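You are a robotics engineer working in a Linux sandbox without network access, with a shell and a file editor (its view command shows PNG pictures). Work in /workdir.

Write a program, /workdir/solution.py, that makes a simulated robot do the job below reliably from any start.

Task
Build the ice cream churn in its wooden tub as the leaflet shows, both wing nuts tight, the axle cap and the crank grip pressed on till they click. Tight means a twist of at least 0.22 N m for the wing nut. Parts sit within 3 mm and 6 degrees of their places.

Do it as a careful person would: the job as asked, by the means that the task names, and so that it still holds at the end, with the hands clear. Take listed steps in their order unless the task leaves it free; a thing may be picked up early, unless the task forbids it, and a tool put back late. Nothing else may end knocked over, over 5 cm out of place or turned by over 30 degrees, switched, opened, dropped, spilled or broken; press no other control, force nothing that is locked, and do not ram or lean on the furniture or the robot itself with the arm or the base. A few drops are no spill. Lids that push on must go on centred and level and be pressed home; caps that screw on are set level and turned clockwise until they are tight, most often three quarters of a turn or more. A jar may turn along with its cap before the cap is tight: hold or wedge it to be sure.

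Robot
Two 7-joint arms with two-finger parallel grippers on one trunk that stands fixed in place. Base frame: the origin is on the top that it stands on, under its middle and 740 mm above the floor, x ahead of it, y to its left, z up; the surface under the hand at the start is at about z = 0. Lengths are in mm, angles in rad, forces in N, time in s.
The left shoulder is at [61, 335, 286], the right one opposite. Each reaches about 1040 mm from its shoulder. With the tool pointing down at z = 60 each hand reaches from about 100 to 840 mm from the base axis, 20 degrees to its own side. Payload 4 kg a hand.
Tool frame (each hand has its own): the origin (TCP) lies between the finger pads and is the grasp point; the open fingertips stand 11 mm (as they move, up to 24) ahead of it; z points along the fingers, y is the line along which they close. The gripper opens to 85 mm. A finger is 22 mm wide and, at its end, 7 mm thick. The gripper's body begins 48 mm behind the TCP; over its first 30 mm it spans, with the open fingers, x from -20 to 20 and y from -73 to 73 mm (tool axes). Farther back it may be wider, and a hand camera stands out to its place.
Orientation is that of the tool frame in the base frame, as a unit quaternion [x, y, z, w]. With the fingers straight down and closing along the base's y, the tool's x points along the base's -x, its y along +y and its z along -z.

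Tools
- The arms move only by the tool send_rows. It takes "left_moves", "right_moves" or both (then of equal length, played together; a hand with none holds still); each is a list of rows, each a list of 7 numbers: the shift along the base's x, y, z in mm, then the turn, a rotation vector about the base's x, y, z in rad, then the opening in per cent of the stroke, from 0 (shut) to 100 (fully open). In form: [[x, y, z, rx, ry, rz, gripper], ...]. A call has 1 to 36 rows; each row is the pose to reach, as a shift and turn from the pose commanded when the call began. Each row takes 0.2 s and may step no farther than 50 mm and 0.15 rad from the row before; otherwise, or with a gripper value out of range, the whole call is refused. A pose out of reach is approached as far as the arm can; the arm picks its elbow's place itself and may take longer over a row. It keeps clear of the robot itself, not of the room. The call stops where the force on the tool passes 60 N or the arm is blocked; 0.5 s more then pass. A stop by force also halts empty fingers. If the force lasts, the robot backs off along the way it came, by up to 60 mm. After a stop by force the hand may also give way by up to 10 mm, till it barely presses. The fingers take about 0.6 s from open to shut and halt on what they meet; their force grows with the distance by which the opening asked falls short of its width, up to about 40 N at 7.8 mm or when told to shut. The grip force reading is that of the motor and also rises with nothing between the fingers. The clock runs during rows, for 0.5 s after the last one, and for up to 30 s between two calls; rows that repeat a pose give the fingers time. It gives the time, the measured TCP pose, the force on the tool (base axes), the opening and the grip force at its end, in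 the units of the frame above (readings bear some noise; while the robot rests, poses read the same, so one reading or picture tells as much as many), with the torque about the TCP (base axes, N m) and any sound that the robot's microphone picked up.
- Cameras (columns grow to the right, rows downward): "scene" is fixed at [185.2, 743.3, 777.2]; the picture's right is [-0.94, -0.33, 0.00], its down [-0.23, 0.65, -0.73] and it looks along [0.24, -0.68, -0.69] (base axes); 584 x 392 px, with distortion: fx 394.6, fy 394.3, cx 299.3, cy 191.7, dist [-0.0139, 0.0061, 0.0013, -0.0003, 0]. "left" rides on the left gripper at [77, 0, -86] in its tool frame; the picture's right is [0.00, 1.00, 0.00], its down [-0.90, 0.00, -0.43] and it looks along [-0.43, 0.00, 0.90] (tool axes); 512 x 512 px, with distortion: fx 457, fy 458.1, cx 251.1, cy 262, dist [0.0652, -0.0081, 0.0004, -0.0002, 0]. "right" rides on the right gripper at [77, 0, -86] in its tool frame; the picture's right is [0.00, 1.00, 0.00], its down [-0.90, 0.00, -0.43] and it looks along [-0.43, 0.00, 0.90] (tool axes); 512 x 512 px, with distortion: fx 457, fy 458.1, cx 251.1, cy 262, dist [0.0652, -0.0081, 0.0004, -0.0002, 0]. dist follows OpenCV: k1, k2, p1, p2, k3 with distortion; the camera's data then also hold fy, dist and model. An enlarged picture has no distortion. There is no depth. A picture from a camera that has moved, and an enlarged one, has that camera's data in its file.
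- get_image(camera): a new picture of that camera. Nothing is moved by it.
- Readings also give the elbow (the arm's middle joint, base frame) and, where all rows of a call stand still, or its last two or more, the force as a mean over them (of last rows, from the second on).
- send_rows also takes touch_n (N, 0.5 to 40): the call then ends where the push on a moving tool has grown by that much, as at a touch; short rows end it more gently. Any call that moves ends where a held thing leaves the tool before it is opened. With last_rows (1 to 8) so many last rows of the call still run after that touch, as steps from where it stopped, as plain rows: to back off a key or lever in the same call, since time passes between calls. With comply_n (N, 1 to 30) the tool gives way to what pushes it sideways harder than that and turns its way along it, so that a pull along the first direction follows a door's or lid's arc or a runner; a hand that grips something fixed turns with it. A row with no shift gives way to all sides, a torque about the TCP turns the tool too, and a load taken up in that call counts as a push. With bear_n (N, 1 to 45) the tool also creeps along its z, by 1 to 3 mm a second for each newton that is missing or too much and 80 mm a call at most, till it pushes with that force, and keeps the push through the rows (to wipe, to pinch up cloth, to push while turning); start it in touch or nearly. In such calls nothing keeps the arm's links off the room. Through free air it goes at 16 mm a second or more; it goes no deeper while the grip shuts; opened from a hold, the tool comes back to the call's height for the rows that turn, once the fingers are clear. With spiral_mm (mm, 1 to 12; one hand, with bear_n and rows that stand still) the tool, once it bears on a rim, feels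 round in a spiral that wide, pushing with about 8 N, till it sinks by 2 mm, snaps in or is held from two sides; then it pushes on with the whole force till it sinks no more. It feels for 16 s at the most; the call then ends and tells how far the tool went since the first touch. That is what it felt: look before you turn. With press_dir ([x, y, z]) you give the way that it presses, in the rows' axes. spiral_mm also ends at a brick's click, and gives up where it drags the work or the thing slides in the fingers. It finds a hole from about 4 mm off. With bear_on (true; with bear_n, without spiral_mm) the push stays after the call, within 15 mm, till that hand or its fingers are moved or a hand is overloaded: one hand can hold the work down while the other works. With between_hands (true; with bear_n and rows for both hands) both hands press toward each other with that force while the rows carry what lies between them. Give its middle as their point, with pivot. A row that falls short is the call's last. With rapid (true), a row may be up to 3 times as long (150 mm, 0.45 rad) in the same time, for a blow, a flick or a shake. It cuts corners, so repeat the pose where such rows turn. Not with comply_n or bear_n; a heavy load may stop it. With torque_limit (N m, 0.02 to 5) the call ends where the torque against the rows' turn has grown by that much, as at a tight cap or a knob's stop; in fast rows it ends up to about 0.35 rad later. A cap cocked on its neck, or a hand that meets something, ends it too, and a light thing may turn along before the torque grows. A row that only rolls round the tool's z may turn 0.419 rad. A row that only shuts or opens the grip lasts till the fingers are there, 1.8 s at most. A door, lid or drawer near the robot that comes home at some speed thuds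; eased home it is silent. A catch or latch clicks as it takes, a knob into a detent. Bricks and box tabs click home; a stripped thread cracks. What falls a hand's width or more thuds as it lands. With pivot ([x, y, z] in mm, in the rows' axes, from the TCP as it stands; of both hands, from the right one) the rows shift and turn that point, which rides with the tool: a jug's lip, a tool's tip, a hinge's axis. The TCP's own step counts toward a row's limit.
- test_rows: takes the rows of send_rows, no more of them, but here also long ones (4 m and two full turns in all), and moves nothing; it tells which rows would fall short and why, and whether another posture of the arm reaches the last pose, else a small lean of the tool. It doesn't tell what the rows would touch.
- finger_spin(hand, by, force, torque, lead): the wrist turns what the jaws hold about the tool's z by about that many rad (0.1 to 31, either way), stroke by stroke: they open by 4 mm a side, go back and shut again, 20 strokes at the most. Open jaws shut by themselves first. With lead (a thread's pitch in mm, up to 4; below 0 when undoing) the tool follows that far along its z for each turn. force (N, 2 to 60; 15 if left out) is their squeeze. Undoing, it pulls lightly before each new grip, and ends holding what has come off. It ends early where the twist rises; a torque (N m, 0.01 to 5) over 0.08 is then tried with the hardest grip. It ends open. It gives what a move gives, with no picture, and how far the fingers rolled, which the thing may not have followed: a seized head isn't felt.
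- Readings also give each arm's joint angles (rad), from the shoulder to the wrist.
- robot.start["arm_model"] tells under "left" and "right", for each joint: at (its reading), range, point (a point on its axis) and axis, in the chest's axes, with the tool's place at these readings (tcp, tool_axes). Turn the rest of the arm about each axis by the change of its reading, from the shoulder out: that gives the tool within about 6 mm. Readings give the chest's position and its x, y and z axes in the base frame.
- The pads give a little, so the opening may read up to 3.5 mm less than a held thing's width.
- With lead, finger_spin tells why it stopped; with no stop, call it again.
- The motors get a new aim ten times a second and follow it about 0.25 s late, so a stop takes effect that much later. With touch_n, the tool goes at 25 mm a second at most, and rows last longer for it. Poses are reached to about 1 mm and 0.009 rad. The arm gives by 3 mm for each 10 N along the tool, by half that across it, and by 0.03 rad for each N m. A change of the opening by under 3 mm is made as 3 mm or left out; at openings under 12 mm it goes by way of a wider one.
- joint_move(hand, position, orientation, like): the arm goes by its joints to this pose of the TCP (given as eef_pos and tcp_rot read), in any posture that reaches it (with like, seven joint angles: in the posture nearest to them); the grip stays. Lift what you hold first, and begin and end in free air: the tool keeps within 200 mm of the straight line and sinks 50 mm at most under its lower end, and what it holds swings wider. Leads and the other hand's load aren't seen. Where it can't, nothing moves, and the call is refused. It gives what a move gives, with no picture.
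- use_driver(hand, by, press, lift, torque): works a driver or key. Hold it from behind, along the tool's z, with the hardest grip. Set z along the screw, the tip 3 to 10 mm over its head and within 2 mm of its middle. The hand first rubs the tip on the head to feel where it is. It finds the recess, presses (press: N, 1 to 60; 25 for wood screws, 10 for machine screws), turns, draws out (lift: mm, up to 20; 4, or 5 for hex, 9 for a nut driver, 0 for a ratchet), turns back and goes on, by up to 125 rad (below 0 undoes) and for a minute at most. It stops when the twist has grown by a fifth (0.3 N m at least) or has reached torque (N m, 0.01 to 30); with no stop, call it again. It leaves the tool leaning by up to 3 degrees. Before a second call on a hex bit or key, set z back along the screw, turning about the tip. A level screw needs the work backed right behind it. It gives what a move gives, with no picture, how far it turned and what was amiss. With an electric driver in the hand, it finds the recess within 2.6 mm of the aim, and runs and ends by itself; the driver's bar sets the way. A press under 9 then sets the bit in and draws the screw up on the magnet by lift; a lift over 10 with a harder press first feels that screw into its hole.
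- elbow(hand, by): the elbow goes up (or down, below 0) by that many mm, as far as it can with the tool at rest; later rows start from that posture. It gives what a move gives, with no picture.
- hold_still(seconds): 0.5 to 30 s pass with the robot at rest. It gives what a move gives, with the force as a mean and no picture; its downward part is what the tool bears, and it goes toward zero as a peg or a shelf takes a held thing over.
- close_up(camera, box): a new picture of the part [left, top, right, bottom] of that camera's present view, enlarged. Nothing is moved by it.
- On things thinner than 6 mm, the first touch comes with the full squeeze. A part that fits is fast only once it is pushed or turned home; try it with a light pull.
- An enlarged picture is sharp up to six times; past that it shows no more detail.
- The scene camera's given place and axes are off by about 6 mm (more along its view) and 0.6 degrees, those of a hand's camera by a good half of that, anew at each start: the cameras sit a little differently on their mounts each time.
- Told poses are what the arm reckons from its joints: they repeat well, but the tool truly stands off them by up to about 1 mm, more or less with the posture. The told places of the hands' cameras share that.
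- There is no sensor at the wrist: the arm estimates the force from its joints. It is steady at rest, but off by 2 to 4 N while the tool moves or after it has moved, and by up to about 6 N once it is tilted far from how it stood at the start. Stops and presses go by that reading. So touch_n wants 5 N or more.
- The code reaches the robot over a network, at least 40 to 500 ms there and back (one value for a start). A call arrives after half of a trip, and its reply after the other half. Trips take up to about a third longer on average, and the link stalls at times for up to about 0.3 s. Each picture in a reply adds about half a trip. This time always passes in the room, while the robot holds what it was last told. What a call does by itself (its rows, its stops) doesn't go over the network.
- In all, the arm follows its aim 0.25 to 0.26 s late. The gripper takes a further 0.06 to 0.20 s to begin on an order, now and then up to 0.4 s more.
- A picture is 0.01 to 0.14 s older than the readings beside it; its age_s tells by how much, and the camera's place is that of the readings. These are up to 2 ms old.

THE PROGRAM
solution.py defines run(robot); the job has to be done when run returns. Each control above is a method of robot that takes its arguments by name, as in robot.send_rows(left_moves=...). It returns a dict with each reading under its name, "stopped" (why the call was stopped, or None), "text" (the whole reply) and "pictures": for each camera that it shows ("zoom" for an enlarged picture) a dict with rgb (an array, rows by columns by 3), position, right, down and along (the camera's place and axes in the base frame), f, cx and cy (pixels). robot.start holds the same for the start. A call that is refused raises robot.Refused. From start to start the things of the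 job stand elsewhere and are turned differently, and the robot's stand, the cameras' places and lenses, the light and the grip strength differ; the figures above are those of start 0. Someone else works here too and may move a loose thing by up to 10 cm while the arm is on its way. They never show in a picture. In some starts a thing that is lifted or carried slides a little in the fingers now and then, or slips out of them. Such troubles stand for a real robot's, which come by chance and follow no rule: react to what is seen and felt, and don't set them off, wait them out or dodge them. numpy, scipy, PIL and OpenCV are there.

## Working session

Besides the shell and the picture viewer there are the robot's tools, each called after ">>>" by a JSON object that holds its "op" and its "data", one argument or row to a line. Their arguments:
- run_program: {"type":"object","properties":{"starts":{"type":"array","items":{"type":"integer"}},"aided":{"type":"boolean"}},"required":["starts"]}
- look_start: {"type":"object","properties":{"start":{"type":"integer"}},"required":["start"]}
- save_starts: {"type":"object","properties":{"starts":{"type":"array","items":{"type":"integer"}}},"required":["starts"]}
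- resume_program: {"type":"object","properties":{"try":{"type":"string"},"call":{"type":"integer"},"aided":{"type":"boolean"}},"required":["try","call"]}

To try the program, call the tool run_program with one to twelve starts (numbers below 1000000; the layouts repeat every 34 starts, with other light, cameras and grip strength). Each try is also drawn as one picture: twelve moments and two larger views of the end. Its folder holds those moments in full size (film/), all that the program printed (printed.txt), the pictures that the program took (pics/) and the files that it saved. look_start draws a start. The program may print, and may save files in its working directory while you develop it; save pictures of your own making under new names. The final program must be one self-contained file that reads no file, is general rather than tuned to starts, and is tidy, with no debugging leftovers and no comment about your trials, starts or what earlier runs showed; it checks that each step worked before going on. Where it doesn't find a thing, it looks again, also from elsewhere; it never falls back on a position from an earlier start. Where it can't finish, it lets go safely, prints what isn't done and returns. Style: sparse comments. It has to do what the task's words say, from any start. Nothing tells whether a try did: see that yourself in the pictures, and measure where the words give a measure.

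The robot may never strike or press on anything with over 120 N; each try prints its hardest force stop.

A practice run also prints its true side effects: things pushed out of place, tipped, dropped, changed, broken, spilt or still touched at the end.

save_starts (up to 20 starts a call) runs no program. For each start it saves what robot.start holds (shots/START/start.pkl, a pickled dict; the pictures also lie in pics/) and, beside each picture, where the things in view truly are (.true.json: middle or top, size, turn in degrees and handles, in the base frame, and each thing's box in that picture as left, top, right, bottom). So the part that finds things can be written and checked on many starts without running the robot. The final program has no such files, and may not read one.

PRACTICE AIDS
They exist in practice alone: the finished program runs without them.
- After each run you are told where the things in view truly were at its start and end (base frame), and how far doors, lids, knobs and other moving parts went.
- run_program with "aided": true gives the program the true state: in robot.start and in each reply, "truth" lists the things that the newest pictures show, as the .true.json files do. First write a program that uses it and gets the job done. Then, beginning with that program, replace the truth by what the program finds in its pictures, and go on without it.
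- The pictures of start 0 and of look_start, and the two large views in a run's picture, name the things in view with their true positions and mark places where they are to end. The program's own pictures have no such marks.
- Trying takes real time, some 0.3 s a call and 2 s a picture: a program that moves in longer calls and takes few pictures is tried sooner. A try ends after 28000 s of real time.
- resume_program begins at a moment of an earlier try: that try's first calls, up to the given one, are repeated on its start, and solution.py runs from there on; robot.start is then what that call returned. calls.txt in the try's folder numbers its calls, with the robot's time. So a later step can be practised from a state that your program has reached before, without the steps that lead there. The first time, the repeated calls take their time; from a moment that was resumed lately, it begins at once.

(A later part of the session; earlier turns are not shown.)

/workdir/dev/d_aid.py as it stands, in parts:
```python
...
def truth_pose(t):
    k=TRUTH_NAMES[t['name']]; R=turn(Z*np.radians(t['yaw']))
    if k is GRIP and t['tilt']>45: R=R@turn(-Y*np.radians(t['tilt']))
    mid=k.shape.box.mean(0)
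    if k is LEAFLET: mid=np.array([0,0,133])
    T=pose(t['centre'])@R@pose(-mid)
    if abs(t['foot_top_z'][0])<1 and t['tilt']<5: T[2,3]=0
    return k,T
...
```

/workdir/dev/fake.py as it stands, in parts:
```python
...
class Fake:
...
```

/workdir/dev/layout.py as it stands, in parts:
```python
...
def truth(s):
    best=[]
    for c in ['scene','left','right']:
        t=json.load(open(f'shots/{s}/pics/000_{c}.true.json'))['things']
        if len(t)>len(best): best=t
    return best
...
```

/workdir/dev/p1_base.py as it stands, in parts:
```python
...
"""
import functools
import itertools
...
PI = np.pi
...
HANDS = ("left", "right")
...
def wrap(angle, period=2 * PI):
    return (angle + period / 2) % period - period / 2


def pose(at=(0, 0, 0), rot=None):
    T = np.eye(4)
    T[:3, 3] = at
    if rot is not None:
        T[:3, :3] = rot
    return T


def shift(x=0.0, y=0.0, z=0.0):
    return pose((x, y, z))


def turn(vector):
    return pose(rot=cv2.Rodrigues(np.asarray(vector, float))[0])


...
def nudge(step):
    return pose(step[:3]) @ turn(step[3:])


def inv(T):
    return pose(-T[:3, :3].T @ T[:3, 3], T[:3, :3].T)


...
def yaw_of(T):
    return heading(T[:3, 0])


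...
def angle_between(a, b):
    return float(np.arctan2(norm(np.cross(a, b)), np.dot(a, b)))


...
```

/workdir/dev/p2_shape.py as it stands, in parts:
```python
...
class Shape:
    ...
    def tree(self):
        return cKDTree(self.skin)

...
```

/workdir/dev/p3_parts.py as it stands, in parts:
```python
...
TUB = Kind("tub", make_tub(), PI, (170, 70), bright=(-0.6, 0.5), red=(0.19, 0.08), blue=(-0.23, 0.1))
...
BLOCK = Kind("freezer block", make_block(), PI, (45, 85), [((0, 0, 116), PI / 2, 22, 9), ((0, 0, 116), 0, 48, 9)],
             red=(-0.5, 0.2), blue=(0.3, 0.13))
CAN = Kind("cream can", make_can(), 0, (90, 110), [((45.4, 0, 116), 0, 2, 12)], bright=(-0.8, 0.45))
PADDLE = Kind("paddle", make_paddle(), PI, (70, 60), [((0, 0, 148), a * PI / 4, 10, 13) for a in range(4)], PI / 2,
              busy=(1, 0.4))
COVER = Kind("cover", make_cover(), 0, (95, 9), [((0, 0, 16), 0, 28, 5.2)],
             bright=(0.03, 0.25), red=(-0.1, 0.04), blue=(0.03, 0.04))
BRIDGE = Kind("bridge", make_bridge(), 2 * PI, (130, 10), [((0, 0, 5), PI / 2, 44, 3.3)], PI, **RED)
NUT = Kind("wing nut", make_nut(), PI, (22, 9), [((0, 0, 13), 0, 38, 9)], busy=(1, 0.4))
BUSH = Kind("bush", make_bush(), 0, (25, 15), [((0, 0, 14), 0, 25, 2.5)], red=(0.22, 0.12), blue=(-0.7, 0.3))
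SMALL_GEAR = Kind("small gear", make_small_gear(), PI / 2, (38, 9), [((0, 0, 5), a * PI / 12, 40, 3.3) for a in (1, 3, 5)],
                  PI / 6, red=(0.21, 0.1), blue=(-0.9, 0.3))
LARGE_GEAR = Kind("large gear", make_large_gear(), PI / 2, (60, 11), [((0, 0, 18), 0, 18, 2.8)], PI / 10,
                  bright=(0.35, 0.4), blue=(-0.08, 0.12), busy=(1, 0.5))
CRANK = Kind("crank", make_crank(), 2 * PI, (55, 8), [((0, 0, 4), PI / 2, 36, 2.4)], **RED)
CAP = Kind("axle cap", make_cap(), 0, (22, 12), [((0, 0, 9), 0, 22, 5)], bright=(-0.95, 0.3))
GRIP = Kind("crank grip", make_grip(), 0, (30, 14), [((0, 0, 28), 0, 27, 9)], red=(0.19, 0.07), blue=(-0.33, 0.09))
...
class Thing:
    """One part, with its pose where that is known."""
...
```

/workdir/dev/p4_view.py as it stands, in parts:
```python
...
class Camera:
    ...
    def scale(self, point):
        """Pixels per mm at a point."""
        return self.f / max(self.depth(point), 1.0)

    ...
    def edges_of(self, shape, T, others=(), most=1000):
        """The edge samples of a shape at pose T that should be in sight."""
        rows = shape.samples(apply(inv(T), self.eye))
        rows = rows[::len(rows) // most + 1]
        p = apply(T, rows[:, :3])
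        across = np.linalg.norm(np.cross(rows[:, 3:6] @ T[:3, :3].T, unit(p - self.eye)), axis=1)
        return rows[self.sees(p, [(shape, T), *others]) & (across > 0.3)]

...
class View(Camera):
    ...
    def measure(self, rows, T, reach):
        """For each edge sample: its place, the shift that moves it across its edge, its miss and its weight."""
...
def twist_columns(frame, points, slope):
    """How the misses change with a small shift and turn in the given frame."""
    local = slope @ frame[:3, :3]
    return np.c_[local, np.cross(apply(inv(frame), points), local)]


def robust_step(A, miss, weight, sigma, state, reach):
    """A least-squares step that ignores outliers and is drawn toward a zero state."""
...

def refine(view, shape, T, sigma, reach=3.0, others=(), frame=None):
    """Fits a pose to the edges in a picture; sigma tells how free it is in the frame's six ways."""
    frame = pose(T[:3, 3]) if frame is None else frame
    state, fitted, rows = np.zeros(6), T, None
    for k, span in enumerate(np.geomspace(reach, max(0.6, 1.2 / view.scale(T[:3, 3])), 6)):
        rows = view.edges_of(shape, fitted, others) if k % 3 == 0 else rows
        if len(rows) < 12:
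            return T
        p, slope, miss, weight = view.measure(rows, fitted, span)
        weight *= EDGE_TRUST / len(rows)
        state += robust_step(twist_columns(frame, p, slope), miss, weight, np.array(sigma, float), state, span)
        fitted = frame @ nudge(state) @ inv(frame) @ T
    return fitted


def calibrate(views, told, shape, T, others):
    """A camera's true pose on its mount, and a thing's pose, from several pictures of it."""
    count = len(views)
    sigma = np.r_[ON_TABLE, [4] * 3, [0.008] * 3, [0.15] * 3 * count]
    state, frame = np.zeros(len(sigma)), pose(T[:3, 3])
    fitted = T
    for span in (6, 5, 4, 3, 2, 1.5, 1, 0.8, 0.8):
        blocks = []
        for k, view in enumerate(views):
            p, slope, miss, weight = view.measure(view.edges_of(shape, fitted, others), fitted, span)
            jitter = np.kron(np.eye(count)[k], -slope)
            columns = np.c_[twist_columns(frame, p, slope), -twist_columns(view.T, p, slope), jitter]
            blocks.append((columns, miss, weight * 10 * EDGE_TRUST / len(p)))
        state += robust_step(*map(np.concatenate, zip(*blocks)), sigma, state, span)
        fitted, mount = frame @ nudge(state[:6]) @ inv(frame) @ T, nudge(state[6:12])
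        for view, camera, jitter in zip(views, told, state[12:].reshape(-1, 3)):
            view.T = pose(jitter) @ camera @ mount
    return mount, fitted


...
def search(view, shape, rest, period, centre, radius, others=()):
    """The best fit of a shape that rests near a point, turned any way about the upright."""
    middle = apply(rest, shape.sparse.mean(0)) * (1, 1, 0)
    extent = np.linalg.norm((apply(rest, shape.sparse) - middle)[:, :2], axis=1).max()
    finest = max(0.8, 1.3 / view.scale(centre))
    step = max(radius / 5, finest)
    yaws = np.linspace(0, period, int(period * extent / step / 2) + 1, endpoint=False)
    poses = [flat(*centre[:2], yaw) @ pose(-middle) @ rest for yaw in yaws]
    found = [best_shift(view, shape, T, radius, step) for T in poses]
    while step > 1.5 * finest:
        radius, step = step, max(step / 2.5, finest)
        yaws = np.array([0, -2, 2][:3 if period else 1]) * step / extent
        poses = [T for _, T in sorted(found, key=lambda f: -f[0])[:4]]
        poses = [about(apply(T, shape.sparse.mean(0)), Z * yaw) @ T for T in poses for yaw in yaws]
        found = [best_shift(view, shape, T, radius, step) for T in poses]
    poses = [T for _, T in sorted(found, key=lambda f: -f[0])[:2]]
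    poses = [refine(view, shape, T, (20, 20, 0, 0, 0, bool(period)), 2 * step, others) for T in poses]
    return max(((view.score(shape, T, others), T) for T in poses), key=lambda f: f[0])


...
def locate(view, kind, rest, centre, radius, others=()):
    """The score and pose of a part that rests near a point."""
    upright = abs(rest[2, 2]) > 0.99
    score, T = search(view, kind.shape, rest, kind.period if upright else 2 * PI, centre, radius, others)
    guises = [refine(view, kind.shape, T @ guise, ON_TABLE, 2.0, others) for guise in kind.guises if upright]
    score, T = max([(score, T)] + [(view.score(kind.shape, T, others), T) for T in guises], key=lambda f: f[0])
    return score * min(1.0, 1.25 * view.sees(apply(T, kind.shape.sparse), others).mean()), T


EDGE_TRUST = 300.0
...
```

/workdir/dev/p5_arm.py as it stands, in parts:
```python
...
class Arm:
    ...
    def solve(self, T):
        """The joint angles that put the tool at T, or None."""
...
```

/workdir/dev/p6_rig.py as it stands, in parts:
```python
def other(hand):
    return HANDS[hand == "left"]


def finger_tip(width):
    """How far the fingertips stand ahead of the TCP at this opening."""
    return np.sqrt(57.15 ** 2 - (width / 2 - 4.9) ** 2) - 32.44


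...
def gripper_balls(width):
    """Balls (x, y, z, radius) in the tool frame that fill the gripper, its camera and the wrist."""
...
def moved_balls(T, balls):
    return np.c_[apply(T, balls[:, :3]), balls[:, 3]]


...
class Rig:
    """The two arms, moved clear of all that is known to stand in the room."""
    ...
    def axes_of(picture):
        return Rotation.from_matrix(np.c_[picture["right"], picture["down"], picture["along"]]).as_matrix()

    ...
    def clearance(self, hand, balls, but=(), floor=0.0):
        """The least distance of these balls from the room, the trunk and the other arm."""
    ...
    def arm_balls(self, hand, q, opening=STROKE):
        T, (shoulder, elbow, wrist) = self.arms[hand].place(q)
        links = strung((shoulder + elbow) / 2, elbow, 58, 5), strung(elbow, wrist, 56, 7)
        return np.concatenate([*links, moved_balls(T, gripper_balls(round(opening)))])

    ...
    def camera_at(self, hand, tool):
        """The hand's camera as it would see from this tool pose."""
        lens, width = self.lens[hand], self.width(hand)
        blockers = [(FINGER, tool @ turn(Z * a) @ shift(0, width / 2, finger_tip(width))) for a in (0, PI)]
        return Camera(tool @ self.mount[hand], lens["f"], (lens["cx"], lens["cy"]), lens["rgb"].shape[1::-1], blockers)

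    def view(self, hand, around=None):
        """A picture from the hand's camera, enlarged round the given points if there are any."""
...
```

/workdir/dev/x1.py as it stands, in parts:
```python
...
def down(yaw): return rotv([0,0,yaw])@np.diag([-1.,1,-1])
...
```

```bash
cd /workdir; cat dev/p5_arm.py dev/p6_rig.py
```

```text
# ---------------------------------------------------------------- the arms

class Arm:
    """Kinematics of one arm, which works with its elbow straight up."""

    def __init__(self, hand, start):
        model = start["arm_model"][hand]
        chest = pose(start["chest position"], np.transpose(start["chest axes"]))
        self.points = apply(chest, model["point"])
        self.axes = unit(model["axis"]) @ chest[:3, :3].T
        self.tool = chest @ pose(model["tcp"], Rotation.from_matrix(np.transpose(model["tool_axes"])).as_matrix())
        for k in reversed(range(7)):
            back = self.joint(k, -model["at"][k])
            self.points[k + 1:] = apply(back, self.points[k + 1:])
            self.axes[k + 1:] = self.axes[k + 1:] @ back[:3, :3].T
            self.tool = back @ self.tool
        self.low, self.high = np.transpose(model["range"]) + np.outer((1, -1), JOINT_MARGINS)
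        self.root = flat(*self.points[0, :2], heading(self.axes[1]) - PI / 2, self.points[1, 2])
        self.signs = np.sign((self.axes @ self.root[:3, :3])[range(7), (2, 1, 2, 1, 2, 1, 2)])
        self.upper, self.fore, self.reach = np.diff([*self.points[1::2, 2], self.tool[2, 3]])
        self.offset = apply(inv(self.root), self.tool[:3, 3])[1]

    def joint(self, k, angle):
        T = turn(self.axes[k] * angle)
        T[:3, 3] = self.points[k] - T[:3, :3] @ self.points[k]
        return T

    def place(self, q):
        """The tool's pose, and where shoulder, elbow and wrist are."""
        T, bends = np.eye(4), []
        for k in range(7):
            T = T @ self.joint(k, q[k])
            if k % 2:
                bends.append(apply(T, self.points[k]))
        return T @ self.tool, bends

    def solve(self, T):
        """The joint angles that put the tool at T, or None."""
        x, y, z = apply(inv(self.root), T[:3, 3] - self.reach * T[:3, 2])
        out = np.sqrt(max(x * x + y * y - self.offset ** 2, 0))
        cos = (out * out + z * z - self.upper ** 2 - self.fore ** 2) / (2 * self.upper * self.fore)
        if out < 80 or abs(cos) > 1:
            return None
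        bearing, elbow = np.arctan2(y, x) - np.arctan2(self.offset, out), np.arccos(cos)
        lean = np.arctan2(out, z) - np.arctan2(self.fore * np.sin(elbow), self.upper + self.fore * cos)
        forearm = self.root @ turn(Z * bearing) @ turn(Y * (lean + elbow))
        R = forearm[:3, :3].T @ T[:3, :3] @ self.tool[:3, :3].T @ self.root[:3, :3]
        s = 1 if R[0, 2] > -0.3 * abs(R[1, 2]) else -1
        wrist = np.arctan2(s * R[1, 2], s * R[0, 2]), s * np.arccos(min(R[2, 2], 1)), np.arctan2(s * R[2, 1], -s * R[2, 0])
        q = self.signs * (bearing, lean, 0, elbow, *wrist)
        return q if (q > self.low).all() and (q < self.high).all() and abs(q[5]) > 0.2 else None


JOINT_MARGINS = (0.1, 0.1, 0.1, 0.1, 0.1, 0.08, 0.2)

def other(hand):
    return HANDS[hand == "left"]


def finger_tip(width):
    """How far the fingertips stand ahead of the TCP at this opening."""
    return np.sqrt(57.15 ** 2 - (width / 2 - 4.9) ** 2) - 32.44


@functools.cache
def gripper_balls(width):
    """Balls (x, y, z, radius) in the tool frame that fill the gripper, its camera and the wrist."""
    half, tip = width / 2, finger_tip(width)
    finger = [(x, half + 3.5, tip - back, 4) for x in (-7.5, 0, 7.5) for back in (4, 11, 18)]
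    finger += [(x, half + out, tip - back, r) for x in (-6, 6) for out, back, r in ((6, 26, 7), (10, 35, 10))]
    finger += [(0, half + 15, tip - 48, 16), (0, 42 + half / 3, -64, 18), (0, 24, -68, 21), (0, 20, -100, 38)]
    body = [(0, 0, -68, 21), (75, 0, -95, 28), (45, 0, -110, 28), (0, 0, -135, 42), (0, 0, -185, 78), (0, 0, -260, 50)]
    return np.r_[finger, np.multiply(finger, (1, -1, 1, 1)), body]


def moved_balls(T, balls):
    return np.c_[apply(T, balls[:, :3]), balls[:, 3]]


def strung(a, b, r, count):
    return raised(np.linspace(a, b, count), r)


TRUNK = np.r_[strung((0, 0, 0), (0, 0, 70), 50, 4), strung((-90, 0, 110), (50, 0, 110), 38, 7),
              strung((-50, 0, 130), (-150, 0, 850), 28, 26), [(-170, 0, 950, 110)]]
FOLDED = np.array([0, -0.3, 0, 0.5, 0, 1.2, 0])
STROKE = 85.2


class Rig:
    """The two arms, moved clear of all that is known to stand in the room."""

    def __init__(self, robot):
        self.robot, self.now = robot, dict(robot.start)
        self.arms = {h: Arm(h, robot.start) for h in HANDS}
        self.lens = {h: robot.start["pictures"][h] for h in HANDS}
        self.told_mount = {h: inv(self.tool(h)) @ pose(p["position"], self.axes_of(p)) for h, p in self.lens.items()}
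        self.mount = dict(self.told_mount)
        self.opening = {h: STROKE for h in HANDS}
        columns = [strung(a.root[:3, 3] * (1, 1, 0), a.root[:3, 3], 56, 8) for a in self.arms.values()]
        self.fixed = {h: np.concatenate([TRUNK, *columns, self.arm_balls(other(h), FOLDED)]) for h in HANDS}
        self.folded = set()
        self.things = []
        self.wall = None
        self.held = self.hold = None

    def call(self, name, **arguments):
        try:
            reply = getattr(self.robot, name)(**arguments)
        except self.robot.Refused as refusal:
            raise Trouble(f"{name} was refused: {refusal}")
        self.now.update(reply)
        return reply

    def tool(self, hand):
        return pose(self.now[hand + "_eef_pos"], Rotation.from_quat(self.now[hand + "_tcp_rot"]).as_matrix())

    def joints(self, hand):
        return np.array(self.now[hand + "_joint angles"])

    def width(self, hand):
        return self.now[hand + "_grip_width"]

    @staticmethod
    def axes_of(picture):
        return Rotation.from_matrix(np.c_[picture["right"], picture["down"], picture["along"]]).as_matrix()

    def scenery(self, *but):
        """Shapes and poses of all known things that are not in the hand."""
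        return [(t.shape, t.T) for t in self.things if t.T is not None and t is not self.held and t not in but]

    def clearance(self, hand, balls, but=(), floor=0.0):
        """The least distance of these balls from the room, the trunk and the other arm."""
        centres, radii = balls[:, :3], balls[:, 3]
        gap = min((centres[:, 2] - radii).min() - floor, 60.0)
        if self.wall is not None:
            gap = min(gap, (-apply(inv(self.wall), centres)[:, 1] - radii).min())
        fixed = self.fixed[hand]
        gap = min(gap, (cdist(centres, fixed[:, :3]) - radii[:, None] - fixed[:, 3]).min())
        for shape, T in self.scenery(*but):
            local = apply(inv(T), centres)
            near = np.linalg.norm(local - np.clip(local, *shape.box), axis=1) - radii < gap
            if near.any():
                gap = min(gap, (shape.tree.query(local[near])[0] - radii[near]).min())
        return gap

    def arm_balls(self, hand, q, opening=STROKE):
        T, (shoulder, elbow, wrist) = self.arms[hand].place(q)
        links = strung((shoulder + elbow) / 2, elbow, 58, 5), strung(elbow, wrist, 56, 7)
        return np.concatenate([*links, moved_balls(T, gripper_balls(round(opening)))])

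    def way_clearance(self, hand, stops):
        """The least clearance of the arm and its load between these postures."""
        balls = []
        for a, b in zip(stops, stops[1:] + stops[-1:]):
            count = int(abs(b - a) @ (40, 40, 25, 30, 15, 15, 5)) + 1
            for q in np.linspace(a, b, count, endpoint=False):
                balls.append(self.arm_balls(hand, q, self.width(hand)))
                if self.held:
                    balls.append(raised(apply(self.arms[hand].place(q)[0] @ self.hold, self.held.shape.sparse), 3))
        return self.clearance(hand, np.concatenate(balls))

    def can_be_at(self, hand, T, gap=25):
        q = self.arms[hand].solve(T)
        return q is not None and self.way_clearance(hand, [q]) > gap

    def lifted(self, hand, q, level):
        """A posture with the tool higher up and, if need be, nearer."""
        arm = self.arms[hand]
        T = arm.place(q)[0]
        inward = way(heading(arm.root[:3, 3] - T[:3, 3]))
        for back in (0, 30, 60, 100, 150, 220):
            higher = arm.solve(pose(inward * back + Z * max(level - T[2, 3], 0)) @ T)
            if higher is not None and abs(higher - q).max() < 1.6:
                return higher
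        return q

    def route(self, hand, start, goal):
        """The lowest way between two postures that keeps well clear."""
        wanted = min(30, *(self.way_clearance(hand, [q]) - 3 for q in (start, goal)))
        low = min(self.arms[hand].place(q)[0][2, 3] for q in (start, goal))
        best = -np.inf, None
        for rise in (0, 50, 100, 160, 230, 320, 420):
            stops = [self.lifted(hand, q, low + rise) for q in (start, goal) if self.arms[hand].place(q)[0][2, 3] < low + rise]
            stops = [start, *stops, goal]
            gap = self.way_clearance(hand, stops)
            if gap >= wanted:
                return stops
            best = max(best, (gap, stops), key=lambda option: option[0])
        if best[0] < min(wanted, 5):
            raise Trouble("there is no clear way")
        return best[1]

    def swing_to(self, hand, goal):
        """A joint move, in as many pieces as keep the tool near a straight line."""
        arm, start = self.arms[hand], self.joints(hand)
        path = np.array([arm.place(q)[0][:3, 3] for q in np.linspace(start, goal, 9)])
        stray = np.linalg.norm(path - np.linspace(path[0], path[-1], 9), axis=1).max()
        if stray > 130 or path[:, 2].min() < path[[0, -1], 2].min() - 25:
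            self.swing_to(hand, (start + goal) / 2)
            return self.swing_to(hand, goal)
        T = arm.place(goal)[0]
        quaternion = Rotation.from_matrix(T[:3, :3]).as_quat()
        self.call("joint_move", hand=hand, position=T[:3, 3].tolist(), orientation=quaternion.tolist(), like=goal.tolist())
        self.check_move()

    def check_move(self):
        if self.now["stopped"]:
            raise Trouble(f"the arm stopped: {self.now['stopped']}")

    def go(self, hand, goal):
        for q in self.route(hand, self.joints(hand), goal)[1:]:
            if abs(q - self.joints(hand)).max() > 0.004:
                self.swing_to(hand, q)

    def fold(self, hand):
        if hand not in self.folded:
            self.go(hand, np.r_[FOLDED[:6], np.clip(self.joints(hand)[6], -2.8, 2.8)])
            self.folded.add(hand)

    def travel(self, hand, T):
        """Takes the tool to T through free air, with the other arm folded away."""
        goal = self.arms[hand].solve(T)
        if goal is None:
            raise Trouble("a pose is out of reach")
        self.fold(other(hand))
        self.folded.discard(hand)
        self.go(hand, goal)

    def rows(self, hand, rows, **options):
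        percent = float(np.clip(100 * self.opening[hand] / STROKE, 0, 100))
        return self.call("send_rows", **{hand + "_moves": [[*map(float, row), percent] for row in rows]}, **options)

    def glide(self, hand, T, pace=25.0, **options):
        """Takes the tool to T along a straight line."""
        here = self.tool(hand)
        step = np.r_[T[:3, 3] - here[:3, 3], rotvec(T @ inv(here))]
        count = min(int(max(norm(step[:3]) / pace, norm(step[3:]) / 0.12)) + 1, 36)
        return self.rows(hand, np.linspace(0, step, count + 1)[1:], **options)

    def set_fingers(self, hand, opening):
        self.opening[hand] = opening
        self.rows(hand, np.zeros((1, 6)))

    def camera_at(self, hand, tool):
        """The hand's camera as it would see from this tool pose."""
        lens, width = self.lens[hand], self.width(hand)
        blockers = [(FINGER, tool @ turn(Z * a) @ shift(0, width / 2, finger_tip(width))) for a in (0, PI)]
        return Camera(tool @ self.mount[hand], lens["f"], (lens["cx"], lens["cy"]), lens["rgb"].shape[1::-1], blockers)

    def view(self, hand, around=None):
        """A picture from the hand's camera, enlarged round the given points if there are any."""
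        if around is None:
            picture = self.robot.get_image(camera=hand)["pictures"][hand]
        else:
            camera = self.camera_at(hand, self.tool(hand))
            full = camera.size.min()
            uv = np.clip(camera.project(around), 0, full)
            side = int(np.clip(1.15 * np.ptp(uv, axis=0).max() + 20, full / 5, full))
            left, top = (int(c) for c in np.clip((uv.min(0) + uv.max(0) - side) / 2, 0, full - side))
            picture = self.robot.close_up(camera=hand, box=[left, top, left + side, top + side])["pictures"]["zoom"]
        tool = pose(self.tool(hand)[:3, 3], self.axes_of(picture) @ self.told_mount[hand][:3, :3].T)
        camera = self.camera_at(hand, tool)
        return View(picture, camera.T, camera.blockers)

    def vantage(self, hand, eye, target, roll=0.0):
        """The tool pose that looks from eye to target, with the picture's top away from the arm's base."""
        along = unit(np.subtract(target, eye))
        right = unit(np.cross(along, way(heading(eye - self.arms[hand].root[:3, 3]) + roll)))
        return pose(eye, np.c_[right, np.cross(along, right), along]) @ inv(self.mount[hand])
```

```bash
cd /workdir; cat dev/d_aid.py dev/d_data.py dev/e2.py dev/fake.py dev/layout.py dev/u.py; cat dev/t3.py | head -80
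```

```text
import pickle, time
np.set_printoptions(precision=2,suppress=True,linewidth=200)
TRUTH_NAMES={'freezer block':BLOCK,'cream can':CAN,'churn paddle':PADDLE,'clear churn cover':COVER,'churn bridge':BRIDGE,'brass bush':BUSH,'small gear':SMALL_GEAR,'large gear':LARGE_GEAR,'crank arm':CRANK,'wing nut':NUT,'axle cap':CAP,'wooden crank grip':GRIP,'churn tub':TUB,'leaflet':LEAFLET}
def truth_pose(t):
    k=TRUTH_NAMES[t['name']]; R=turn(Z*np.radians(t['yaw']))
    if k is GRIP and t['tilt']>45: R=R@turn(-Y*np.radians(t['tilt']))
    mid=k.shape.box.mean(0)
    if k is LEAFLET: mid=np.array([0,0,133])
    T=pose(t['centre'])@R@pose(-mid)
    if abs(t['foot_top_z'][0])<1 and t['tilt']<5: T[2,3]=0
    return k,T
def show(T): return np.r_[T[:3,3],np.degrees(rotvec(T))]
import sys,pickle,glob,json; sys.path[:0]=['dev','.']
from u import mont
from layout import truth
for f in sorted(glob.glob('dev/p[0-9]*.py'))+['dev/d_aid.py']: exec(compile(open(f).read(),f,'exec'))
def fingers(tool,width): return [(FINGER, tool @ turn(Z * a) @ shift(0, width / 2, finger_tip(width))) for a in (0, PI)]
def logview(l,mount=np.eye(4)):
    v=View(dict(rgb=l['rgb'],f=l['f'],cx=l['centre'][0],cy=l['centre'][1]),l['told']@mount,fingers(l['tool'],l['width'])); v.tool=l['tool']; return v
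def dataset(shots=True):
    for s in (6,12,17,25):
        D=pickle.load(open(f'runs/010_start{s}/log.pkl','rb'))
        for i,l in enumerate(D['log']): yield f'{s}:{i}{l["tag"]}',logview(l),[truth_pose(t) for t in D['truth']]
    for s in range(34 if shots else 0):
        st=pickle.load(open(f'shots/{s}/start.pkl','rb'))
        for h in HANDS:
            p=st['pictures'][h]; tool=pose(st[h+'_eef_pos'],Rotation.from_quat(st[h+'_tcp_rot']).as_matrix())
            yield f'{s}:{h}',View(p,pose(p['position'],Rig.axes_of(p)),fingers(tool,85)),[truth_pose(t) for t in truth(s)]
def overlay(v,items,up=1,col=(0,255,0),im=None):
    im=cv2.resize(v.rgb,None,fx=up,fy=up,interpolation=cv2.INTER_CUBIC) if im is None else im
    for sh,T in items:
        rows=v.edges_of(sh,T); uv,n=v.trace(rows,T)
        for p in uv: cv2.circle(im,tuple(np.round(((p+.5)*up-.5)*16).astype(int)),9,col,-1,cv2.LINE_AA,4)
    return im

def run(robot):
    rig=Rig(robot); log=[]
    def pic(h,tag,around=None):
        v=rig.view(h,around); log.append(dict(tag=tag,hand=h,rgb=v.rgb,f=v.f,centre=v.centre,told=v.told,tool=v.tool,width=rig.width(h)))
    def look(h,eye,tgt,roll=0):
        T=rig.vantage(h,np.array(eye,float),np.array(tgt,float),roll)
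        q=rig.arms[h].solve(T)
        if q is None or rig.way_clearance(h,[q])<20: return False
        rig.travel(h,T); return True
    h='left'
    look(h,(400,20,700),(400,0,0)); pic(h,'first')
    tr=robot.start['truth']
    for t in tr:
        k,T=truth_pose(t); th=Thing(k); th.T=T; rig.things.append(th)
    
    tub=[t for t in rig.things if t.kind is TUB][0].T
    lf=[t for t in rig.things if t.kind is LEAFLET]
    rig.wall=tub@shift(0,500,0)
    if look(h,(400,20,650),apply(tub,(0,390,130))): pic(h,'leaf')
    else: print('no leaf view')
    for x,y in ((-250,170),(-250,-140),(250,-140),(250,170)):
        tgt=apply(tub,(x,y,0)); done=False
        for back in (0,100,200,300,400):
            for hh in (h,HANDS[h=='left']) if back>200 else (h,):
                eye=tgt+Z*560+back*way(heading(np.array([400,0,0])-tgt))
                if not done and look(hh,eye,tgt): done=True; h=hh; pic(h,'grid')
    h='left'
    base=heading(tub[:3,3]-rig.arms[h].root[:3,3])
    for r in (1.8,0,-1.8):
        T=pose(tub[:3,3]+Z*350)@turn(Z*(base+PI+r))@turn(Y*PI)@shift(40,0,0)
        q=rig.arms[h].solve(T)
        if q is None or rig.way_clearance(h,[q])<20: print('no cal',r); continue
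        rig.travel(h,T); pic(h,'cal')
    pickle.dump(dict(log=log,truth=tr),open('log.pkl','wb'))
import pickle, numpy as np, sys
sys.path.insert(0,'dev')
from layout import truth
class Fake:
    class Refused(Exception): pass
    def __init__(s,n,M):
        s.M=M; s.start=pickle.load(open(f'shots/{n}/start.pkl','rb')); s.start['truth']=truth(n); s.now=dict(s.start); s.arms={h:M.Arm(h,s.start) for h in M.HANDS}; s.moves=[]
    def put(s,hand,q):
        T=s.arms[hand].place(np.array(q))[0]
        s.now.update({hand+'_joint angles':list(q),hand+'_eef_pos':T[:3,3],hand+'_tcp_rot':s.M.Rotation.from_matrix(T[:3,:3]).as_quat()})
    def joint_move(s,hand,position,orientation,like):
        s.moves.append((hand,np.array(s.now[hand+'_joint angles']),np.array(like)))
        s.now['time']+=1+3*abs(np.array(like)-s.now[hand+'_joint angles']).max(); s.put(hand,like); return dict(s.now)
    def get_image(s,camera): return s.start
import json,pickle,numpy as np,cv2
def truth(s):
    best=[]
    for c in ['scene','left','right']:
        t=json.load(open(f'shots/{s}/pics/000_{c}.true.json'))['things']
        if len(t)>len(best): best=t
    return best
if __name__=='__main__':
  col={'freezer block':(255,100,0),'cream can':(90,90,90),'churn paddle':(200,0,200),'clear churn cover':(200,200,0),'churn bridge':(0,0,255),'brass bush':(0,120,160),'small gear':(0,200,255),'large gear':(0,160,0),'crank arm':(0,0,160),'wing nut':(0,0,0),'axle cap':(120,0,0),'wooden crank grip':(60,120,200),'churn tub':(0,80,150),'leaflet':(150,150,150)}
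  W,H=470,390;k=0.33
  for page in range(3):
    im=np.full((H*3,W*4,3),255,np.uint8)
    for i in range(12):
        s=page*12+i
        if s>33: break
        ox,oy=W*(i%4),H*(i//4)
        P=lambda x,y:(int(ox+W/2-y*k),int(oy+H-30-x*k))
        cv2.rectangle(im,(ox,oy),(ox+W,oy+H),(0,0,0))
        cv2.putText(im,str(s),(ox+5,oy+20),0,0.7,(0,0,0),2)
        for y in (330,-330): 
            cv2.circle(im,P(60,y),int(46*k),(0,0,0),-1); cv2.circle(im,P(60,y),int(800*k),(220,220,220),1)
        cv2.circle(im,P(0,0),int(30*k),(100,0,0),-1)
        for t in truth(s):
            a=np.radians(t['yaw']);c=t['centre'];sx,sy=t['size'][:2]
            if t['name']=='wooden crank grip': sx=40;sy=40
            if sx==sy and 'paddle' not in t['name']: cv2.circle(im,P(*c[:2]),int(sx/2*k),col[t['name']],2);continue
            pts=[P(c[0]+np.cos(a)*u*sx/2-np.sin(a)*v*sy/2,c[1]+np.sin(a)*u*sx/2+np.cos(a)*v*sy/2) for u,v in((1,1),(1,-1),(-1,-1),(-1,1))]
            cv2.polylines(im,[np.array(pts)],True,col[t['name']],2)
            if 'tub' in t['name']: cv2.line(im,P(*c[:2]),P(c[0]+np.cos(a)*120,c[1]+np.sin(a)*120),(0,0,0),2)
    cv2.imwrite(f'pics/lay{page}.png',im)
import pickle,numpy as np,cv2
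from scipy.spatial.transform import Rotation as Rot
np.set_printoptions(precision=3,suppress=True,linewidth=200)
def mont(ims,n,path,size=None):
    ims=[cv2.resize(i,(size,size),interpolation=cv2.INTER_AREA) if size else i for i in ims]
    while len(ims)%n: ims.append(ims[0]*0)
    cv2.imwrite(path,np.vstack([np.hstack(ims[i:i+n]) for i in range(0,len(ims),n)])[...,::-1])
import pickle,numpy as np
np.set_printoptions(precision=2,suppress=True,linewidth=200)
A,B=[pickle.load(open(f'/tmp/S{p}.pkl','rb')) for p in (0,1)]
for n in A:
    d={k:A[n][k]+B[n][k] for k in A[n]}
    print(f'{n:13s} t={np.mean(d["t"]):.2f} n={len(d["true"])}',np.percentile([a for a,_ in d['true']] or [0],[0,10,25,50,90]),'F',[f'{a:.2f} {b}{c}' for a,b,c in sorted(d['false'])[::-1][:4]],'M',d['miss'][:7],len(d['miss']),'R',np.bincount(d['rank']))
```

View /workdir/start0/pics/000_scene.png

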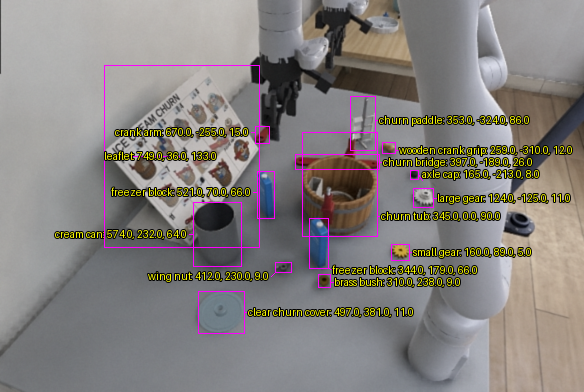

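```bash
cd /workdir; ls runs; ls runs/005_start0/pics | head -20; head -c 1500 runs/005_start0/calls.txt; python3 - <<'E'
import pickle
st=pickle.load(open('shots/0/start.pkl','rb'))
print(st.keys()); print({k:v for k,v in st['pictures']['left'].items() if k!='rgb'}); print(st['arm_model']['left']['range']); print(st['text'][:1500])
import json
print(json.load(open('shots/0/pics/000_scene.true.json'))['things'][:3])
E
```

```text
003_start0
004_start0
005_start0
006_start0
007_start0
008_start0
009_start12
009_start17
009_start2
009_start21
009_start25
009_start28
009_start5
009_start6
010_start12
010_start17
010_start25
010_start6
000_left.json
000_left.png
000_right.json
000_right.png
000_scene.json
000_scene.png
003_left.json
003_left.png
006_left.json
006_left.png
008_left.json
008_left.png
011_left.json
011_left.png
013_left.json
013_left.png
016_left.json
016_left.png
018_left.json
018_left.png
1 2.2 s send_rows
2 3.8 s send_rows
3 4.0 s get_image
4 6.7 s send_rows
5 7.0 s get_image
6 9.6 s send_rows
7 9.8 s get_image
8 12.4 s send_rows
9 12.6 s get_image
10 15.2 s send_rows
11 15.4 s get_image
12 23.2 s send_rows
13 23.4 s get_image
14 26.0 s send_rows
15 26.2 s get_image
16 28.8 s send_rows
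17 28.9 s get_image
18 31.6 s send_rows
19 31.7 s get_image
20 34.3 s send_rows
21 34.5 s get_image
22 35.7 s send_rows
23 35.9 s get_image
24 37.5 s send_rows
25 37.7 s get_image
26 39.1 s send_rows
27 39.3 s get_image
28 40.9 s send_rows
29 41.1 s get_image
30 48.9 s send_rows
31 56.8 s send_rows
32 59.3 s send_rows
33 63.5 s send_rows
34 63.7 s get_image
35 66.3 s send_rows
36 66.5 s get_image
37 69.8 s send_rows
38 70.0 s get_image
39 72.6 s send_rows
40 72.8 s get_image
41 75.4 s send_rows
42 75.6 s get_image
43 83.4 s send_rows
44 83.6 s get_image
45 86.2 s send_rows
46 86.4 s get_image
47 89.0 s send_rows
48 89.2 s get_image
49 91.8 s send_rows
50 92.0 s get_image
51 94.6 s send_rows
52 94.8 s get_image
53 96.0 s send_rows
54 96.1 s get_image
55 97.7 s send_rows
56 97.9 s get_image
57 99.5 s send_rows
58 99.7 s get_image
59 101.5 s send_rows
60 101.7 s get_image
61 109.5 s send_rows
dict_keys(['stopped', 'text', 'time', 'left_eef_pos', 'left_tcp_rot', 'left_wrist_force', 'left_ft_torque', 'left_grip_width', 'left_grip_force', 'left_joint angles', 'left_elbow', 'right_eef_pos', 'right_tcp_rot', 'right_wrist_force', 'right_ft_torque', 'right_grip_width', 'right_grip_force', 'right_joint angles', 'right_elbow', 'chest position', 'chest axes', 'pictures', 'arm_model'])
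{'position': array([363.5, 133. , 429.3]), 'right': array([-9.0e-04,  1.0e+00, -1.2e-03]), 'down': array([0.902 , 0.0013, 0.4317]), 'along': array([ 4.317e-01, -6.000e-04, -9.020e-01]), 'f': 457.0, 'cx': 251.1, 'cy': 262.0, 'fy': 458.1, 'dist': array([ 0.0652, -0.0081,  0.0004, -0.0002,  0.    ]), 'model': 'radial', 'age_s': 0.049}
[[-3.05433, 3.05433], [-2.19911, 2.19911], [-3.05433, 3.05433], [0.03491, 2.53073], [-3.05433, 3.05433], [-2.04204, 2.04204], [-3.05433, 3.05433]]
time: 0.0
left_eef_pos: [439.9, 133.9, 344.7]
left_tcp_rot: [-0.001, 1.0, 0.0, 0.0]
left_wrist_force: [0.0, 0.0, 0.0]
left_ft_torque: [0.0, 0.0, 0.0]
left_grip_width: 85.2
left_grip_force: 0.1
left_joint angles: [0.119, 0.321, -0.508, 1.396, 0.154, 1.464, 2.52]
left_elbow: [189.1, 321.0, 685.9]
right_eef_pos: [454.8, -297.8, 286.4]
right_tcp_rot: [0.001, 1.0, 0.0, 0.0]
right_wrist_force: [0.0, 0.0, 0.0]
right_ft_torque: [0.0, 0.0, 0.0]
right_grip_width: 85.2
right_grip_force: 0.0
right_joint angles: [-0.789, 0.686, -1.525, 1.63, 0.688, 1.496, 2.354]
right_elbow: [237.0, -524.2, 615.3]
chest position: [0.1, -0.0, 285.7]
chest axes: [[1.0, 0.0004, 0.0], [-0.0004, 1.0, 0.0], [0.0, 0.0, 1.0]]
[{'name': 'freezer block', 'centre': [344.0, 179.0, 66.0], 'size': [48.0, 22.0, 131.0], 'yaw': -44.0, 'tilt': 0, 'foot_top_z': [0.0, 131.0], 'box': [309, 218, 328, 268]}, {'name': 'freezer block', 'centre': [521.0, 70.0, 66.0], 'size': [48.0, 22.0, 131.0], 'yaw': 139.0, 'tilt': 0, 'foot_top_z': [0.0, 131.0], 'box': [257, 171, 274, 218]}, {'name': 'cream can', 'centre': [574.0, 232.0, 64.0], 'size': [92.0, 92.0, 128.0], 'yaw': 108.0, 'tilt': 0, 'foot_top_z': [0.0, 128.0], 'box': [193, 202, 241, 266]}]
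```

```bash
cd /workdir; python3 - <<'E'
import re
s=open('dev/p4_view.py').read()
old=s[s.index("def refine("):s.index("def calibrate(")]
new='''def refine(views, shape, T, sigma, reach=3.0, others=(), frame=None):
    """Fits a pose to the edges in some pictures; sigma tells how free it is in the frame's six ways."""
    frame = pose(T[:3, 3]) if frame is None else frame
    state, fitted, edges = np.zeros(6), T, None
    for k, span in enumerate(np.geomspace(reach, max(0.6, 1.2 / views[0].scale(T[:3, 3])), 6)):
        edges = edges if k % 3 else [view.edges_of(shape, fitted, others) for view in views]
        found = [view.measure(rows, fitted, span) for view, rows in zip(views, edges) if len(rows) >= 12]
        if not found:
            return T
        p, slope, miss, weight = map(np.concatenate, zip(*found))
        weight *= EDGE_TRUST * len(found) / len(p)
        state += robust_step(twist_columns(frame, p, slope), miss, weight, np.array(sigma, float), state, span)
        fitted = frame @ nudge(state) @ inv(frame) @ T
    return fitted


'''
s=s.replace(old,new).replace("refine(view, shape, T, (20","refine([view], shape, T, (20").replace("refine(view, kind.shape","refine([view], kind.shape")
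open('dev/p4_view.py','w').write(s)

s=open('dev/p6_rig.py').read()
s=s.replace('''        self.robot, self.now = robot, dict(robot.start)
''','''        self.robot, self.now, self.tools = robot, {}, {}
        self.note(robot.start)
''')
s=s.replace('''        self.now.update(reply)
        return reply

    def tool(self, hand):
        return pose(self.now[hand + "_eef_pos"], Rotation.from_quat(self.now[hand + "_tcp_rot"]).as_matrix())
''','''        self.note(reply)
        return reply

    def note(self, reply):
        self.now = reply
        for hand in HANDS:
            self.tools[hand] = pose(reply[hand + "_eef_pos"], Rotation.from_quat(reply[hand + "_tcp_rot"]).as_matrix())

    def tool(self, hand):
        return self.tools[hand]
''')
s=s.replace('''        tool = pose(self.tool(hand)[:3, 3], self.axes_of(picture) @ self.told_mount[hand][:3, :3].T)
        camera = self.camera_at(hand, tool)
''','''        # The camera's axes are told with more digits than the tool's.
        self.tools[hand] = pose(self.tool(hand)[:3, 3], self.axes_of(picture) @ self.told_mount[hand][:3, :3].T)
        camera = self.camera_at(hand, self.tool(hand))
''')
open('dev/p6_rig.py','w').write(s)
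E
cat > dev/p7_plan.py <<'E'


# ---------------------------------------------------------------- planning

class Step:
    """A part's seat in the tub, and the mouths that lead there from the top down.

    A mouth is the kind of thing that has it, its height, and the part's height as it enters.
    """

    def __init__(self, kind, at, *mouths, keyed=False):
        self.kind, self.seat, self.mouths, self.keyed = kind, pose(at), mouths, keyed
        self.entry = mouths[0][2] - at[2]


STEPS = (
    Step(BLOCK, (0, 66, 12), (TUB, 75, 75), keyed=True),
    Step(BLOCK, (0, -66, 12), (TUB, 75, 75), keyed=True),
    Step(CAN, (0, 0, 12), (TUB, 22, 22)),
    Step(PADDLE, (0, 0, 17), (CAN, 140, 140)),
    Step(COVER, (0, 0, 134), (PADDLE, 188, 182), (CAN, 140, 140)),
    Step(BRIDGE, (0, 0, 160), (TUB, 180, 188), keyed=True),
    Step(NUT, (112, 0, 170), (TUB, 180, 180)),
    Step(NUT, (-112, 0, 170), (TUB, 180, 180)),
    Step(BUSH, (0, 0, 160), (PADDLE, 188, 188), (BRIDGE, 170, 170)),
    Step(SMALL_GEAR, (0, 0, 178), (PADDLE, 188, 188), keyed=True),
    Step(LARGE_GEAR, (48, 0, 178), (BRIDGE, 211, 211)),
    Step(CRANK, (48, 0, 192), (LARGE_GEAR, 200, 211), keyed=True),
    Step(CAP, (48, 0, 200), (BRIDGE, 211, 211)),
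    Step(GRIP, (110, 0, 200), (CRANK, 222, 222)),
)
Plan = collections.namedtuple("Plan", "cost hand width grasp start goal")
WIDE, LOOSE = 16, 8


def grasp_of(hold, T, flip, tilt):
    """The tool's pose on a part that rests at T, its fingertips just clear of the table."""
    centre, closing, width, deep = hold
    tool = T @ pose(centre) @ turn(Z * (closing - PI / 2 + flip)) @ turn(Y * (PI + tilt)) @ shift(z=deep)
    low = max(0.0, 1.5 + 11 * abs(tool[2, 0]) - tool[2, 3])
    return inv(T) @ pose(low * (Z + 0.9 * tool[:3, 2] * (1, 1, 0))) @ tool @ shift(z=-finger_tip(width))


def stance(rig, hand, part, T, grasp, opening, rise):
    """How awkward it is to stand at this grasp and to come to it, and the joint angles there."""
    tool, arm = T @ grasp, rig.arms[hand]
    if abs(tool[2, 1]) > 0.12 or tool[2, 2] > -0.42:
        return None
    q = arm.solve(tool)
    nearby = [] if q is None else [arm.solve(tool @ shift(z=-50)), arm.solve(shift(z=rise) @ tool)]
    if q is None or any(p is None or abs(p - q).max() > 1.2 for p in nearby):
        return None
    balls = np.concatenate([rig.arm_balls(hand, q, opening), rig.arm_balls(hand, nearby[0], opening)])
    gap = rig.clearance(hand, balls, but=[part], floor=-60)
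    if gap < 1.5 or (balls[:, 2] - balls[:, 3])[balls[:, 3] > 9].min() < 4:
        return None
    strain = np.maximum(0.6 - np.minimum(q - arm.low, arm.high - q), 0).sum()
    return 3 * strain + 0.3 * max(0, 12 - gap) + 2 * angle_between(tool[:3, 2], -Z), q


def best_plan(rig, part, goals, rise, tilts):
    """The best hand and grasp to take a part from where it rests to one of these poses."""
    kind, plans = part.kind, []
    for tilt in tilts:
        for hand, (rank, hold), flip, side in itertools.product(HANDS, enumerate(kind.holds), (0, PI), {tilt, -tilt}):
            width = hold[2]
            starts = [part.T @ S for S in kind.turns]
            starts = [(T, grasp_of(hold, T, flip, side)) for T in starts]
            starts = [(T, grasp, stance(rig, hand, part, T, grasp, width + WIDE, 60)) for T, grasp in starts]
            starts = [start for start in starts if start[2]]
            if not starts:
                continue
            grasp = starts[0][1]
            balls = moved_balls(grasp, gripper_balls(round(width + LOOSE)))
            if (part.shape.tree.query(balls[:, :3])[0] - balls[:, 3]).min() < 0.5:
                continue
            ends = [(T, stance(rig, hand, part, T, grasp, width + LOOSE, rise)) for T in goals]
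            for (start, _, (first, p)), (goal, (second, q)) in itertools.product(starts, [end for end in ends if end[1]]):
                cost = first + second + 0.3 * rank + 0.3 * abs(p - q).max() + 1.5 * (hand in rig.folded)
                plans.append(Plan(cost, hand, width, grasp, start, goal))
        if plans:
            return min(plans, key=lambda plan: plan.cost)
    return None


def relabel(kind, T, like):
    """The same pose, turned by the part's symmetry to be as near as it can to another."""
    angle = yaw_of(inv(T) @ like)
    return T @ turn(Z * (angle - wrap(angle, kind.period) if kind.period else angle))
E
sed -i 's/^import functools/import collections\nimport functools/' dev/p1_base.py
cat > dev/t.py <<'E'
exec(open('dev/d_data.py').read())
from fake import Fake
import types,time
M=types.SimpleNamespace(**globals())
for s in range(int(sys.argv[1]),34,2):
    rob=Fake(s,M); rig=Rig(rob)
    for t in truth(s):
        k,T=truth_pose(t); th=Thing(k); th.T=T; rig.things.append(th)
    tub=[t for t in rig.things if t.kind is TUB][0]
    rig.wall=tub.T@shift(0,500,0)
    out=[]; t0=time.time()
    for st in STEPS:
        part=[t for t in rig.things if t.kind is st.kind and not t.built][0]
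        seat=tub.T@st.seat
        p=best_plan(rig,part,[seat@S for S in st.kind.turns],st.entry+25,(0,0.06))
        out.append('--' if p is None else f'{p.hand[0]}{p.cost:.0f}')
        if p: rig.folded={other(p.hand)}
        part.T=seat; part.built=True
    print(s,' '.join(f'{o:3s}' for o in out),f'{time.time()-t0:.0f}s',flush=True)
E
(python3 dev/t.py 0 > /tmp/a0 & python3 dev/t.py 1 > /tmp/a1; wait); echo "   B   B   can pad cov bri nut nut bus sg  lg  cra cap grip"; sort -n /tmp/a0 /tmp/a1
```

```text
   B   B   can pad cov bri nut nut bus sg  lg  cra cap grip
0 r2  r2  l2  r3  l2  l0  l3  l3  r5  r0  l3  r3  l4  --  1s
2 r2  l4  l0  l1  r2  r0  r4  r4  r3  l4  --  l2  l3  --  1s
4 l2  l3  l2  l1  l1  l2  l3  l3  --  l1  l2  l2  --  --  1sTraceback (most recent call last):
  File "/workdir/dev/t.py", line 13, in <module>
    part=[t for t in rig.things if t.kind is st.kind and not t.built][0]
         ~~~~~~~~~~~~~~~~~~~~~~~~~~~~~~~~~~~~~~~~~~~~~~~~~~~~~~~~~~~~^^^
IndexError: list index out of range
Traceback (most recent call last):
  File "/workdir/dev/t.py", line 13, in <module>
    part=[t for t in rig.things if t.kind is st.kind and not t.built][0]
         ~~~~~~~~~~~~~~~~~~~~~~~~~~~~~~~~~~~~~~~~~~~~~~~~~~~~~~~~~~~~^^^
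IndexError: list index out of range
```

```bash
cd /workdir; python3 - <<'E'
s=open('dev/t.py').read()
s=s.replace("part=[t for t in rig.things if t.kind is st.kind and not t.built][0]","part=([t for t in rig.things if t.kind is st.kind and not t.built]+[None])[0]\n        if part is None: out.append('?'); continue")
s=s.replace("(0,0.06))","(0,0.06,0.15,0.3,0.5,0.7,0.9,1.05))").replace("""f'{p.hand[0]}{p.cost:.0f}')""","""f'{p.hand[0]}{p.cost:.0f}'+(f'/{np.degrees(angle_between(p.grasp[:3,2],-Z)):.0f}' if p.grasp[2,2]>-0.9999 else ''))""").replace("o:3s","o:6s")
open('dev/t.py','w').write(s)
E
(python3 dev/t.py 0 > /tmp/a0 & python3 dev/t.py 1 > /tmp/a1; wait); echo "   B      B      can    pad    cov    bri    nut    nut    bus    sg     lg     cra    cap    grip"; sort -n /tmp/a0 /tmp/a1
```

```text
   B      B      can    pad    cov    bri    nut    nut    bus    sg     lg     cra    cap    grip
0 r2     r2     l2     r3     l2     l0     l3     l3     r5     r0     l3     r3     l4     --     1s
1 r2     r3     r0     r2     ?      r1     r3     l12/40 ?      l0     l2     l2     l3/9   l4/29  1s
2 r2     l4     l0     l1     r2     r0     r4     r4     r3     l4/3   l5/9   l2     l3     --     1s
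3 l3     l2     l1     l2/3   l0     r2     r3     r4     r5     l3     l3/3   l2     l3     ?      1s
4 l2     l3     l2     l1     l1     l2     l3     l3     --     l1     l2     l2     r7/17  l7/29  3s
5 r3/3   r2     r1/17  r0     --     l2     r4     l5/3   r5     l4/9   l3     r4     r2     r4/40  1s
6 r2     r3     r2     r1     l2     r3     r3     ?      r4     l2     r3     r4     r4     --     1s
7 l2     l3     r2     r0     l3     r4     r3     l6     l3     r3/3   l3     l5/3   l2     --     1s
8 r3     --     r0     r0     r2/17  l2     l3     l4/3   --     r3/3   r5/3   l4     l2     r6/40  2s
9 r2     r4     r0     l2     l0     r3     l4     r5     r3     r1     l4     l5     l6     --     1s
10 r5/3   l4     ?      l2     l1     r2     r3     l7/9   ?      l0     l2     l2     r5     r6/52  1s
11 r2     l4     l1     l1     l3/3   l1     r7/17  r8/17  --     r3/17  r2     r2     ?      ?      2s
12 r4/3   r2     r0     r1     l5     l2     l3     l5/17  r5     l3     l4/9   l2     l3     l6/60  1s
13 l2     r5     r1     l4/3   ?      r3     r3     r4     l5     ?      r3     r2     r3     r6/29  1s
14 l2     l2     l1     l0     l1     r2     l4     l4     r5     r0     r3     r3     r3     l6/40  1s
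15 r2     r2     r0     r0     l3     l1     ?      ?      r5     l4     l2     r4     l5/3   r7/40  1s
16 l2     l2     l0     r4     r1     r1     r3     l8/17  l3     l0     --     r5     l5     r11/52 1s
17 r2     r2     r0     l2/3   l1     --     l6/29  r4     r4     r1     --     --     r3     --     1s
18 r2     l3     l1     r4/17  r2     --     r7/29  r2     l5     r4/17  --     l4     l3     l3/29  1s
19 r2     r2     r0     r0     r0     --     r4/3   r5/29  r3     r2     l5/17  l2     l3     r5/29  1s
20 r3     r2     r1/17  r1     --     l2     l2     l5/3   --     l2/17  l2     l3     r4     r4/40  2s
21 r3     l3     l1     r3     r2     r3     r4     l4     l5     l1     --     l4     l2     r8/52  1s
22 l2     l2     l1     l0     l2     r3     r6/3   r4     r4     r1     r4     r4     l5/17  l6/29  1s
23 l4     l4     l0     l0     l1     l1     l2     l5/9   r6/3   l2     r3     l4     l3/9   l7/29  2s
24 r2     r2     r1     r0     r0     l3     l4/3   --     l3     l1     r4/9   --     r4/3   --     1s
25 l2     l2     l1     r2     r1     r1     l5     r5     --     l2     r3     r4     r3     l5/52  2s
26 l2     l2     l0     l3/9   r3     r2     r8/40  r3     l5     l3/3   r3     r3     r3     r5/29  1s
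27 l2     l3     l1     l1     l2     r3     l4     l3     l3     r5     r1     r2     r6     r4/60  1s
28 r2     r3     r1     r1     r1     r2     r3     r3     l5     l1     r4     r3     r3     r3/29  1s
29 l2     l4     l0     l0     l2     r3     l4     l3     l3     l0     --     l3     l2     r8/40  1s
30 l2     l3     l0     l1     l1     l1     l3     l3     l3     r4/3   r1     r3     r2     l5/52  1s
31 l3     r3     l2     r3     r1     r0     r3     l6/17  r5     r2/17  l3     l5/9   l2     --     1s
32 r2     r6/3   r1     r1     r4     r1     r5/3   l6/9   l4     l0     r4     r3     r3     r5/40  1s
33 l3/3   r5/29  r0     l2     --     l0     r8/40  r5/3   r3     l2     l1     l2     l3     r6/40  1s
```

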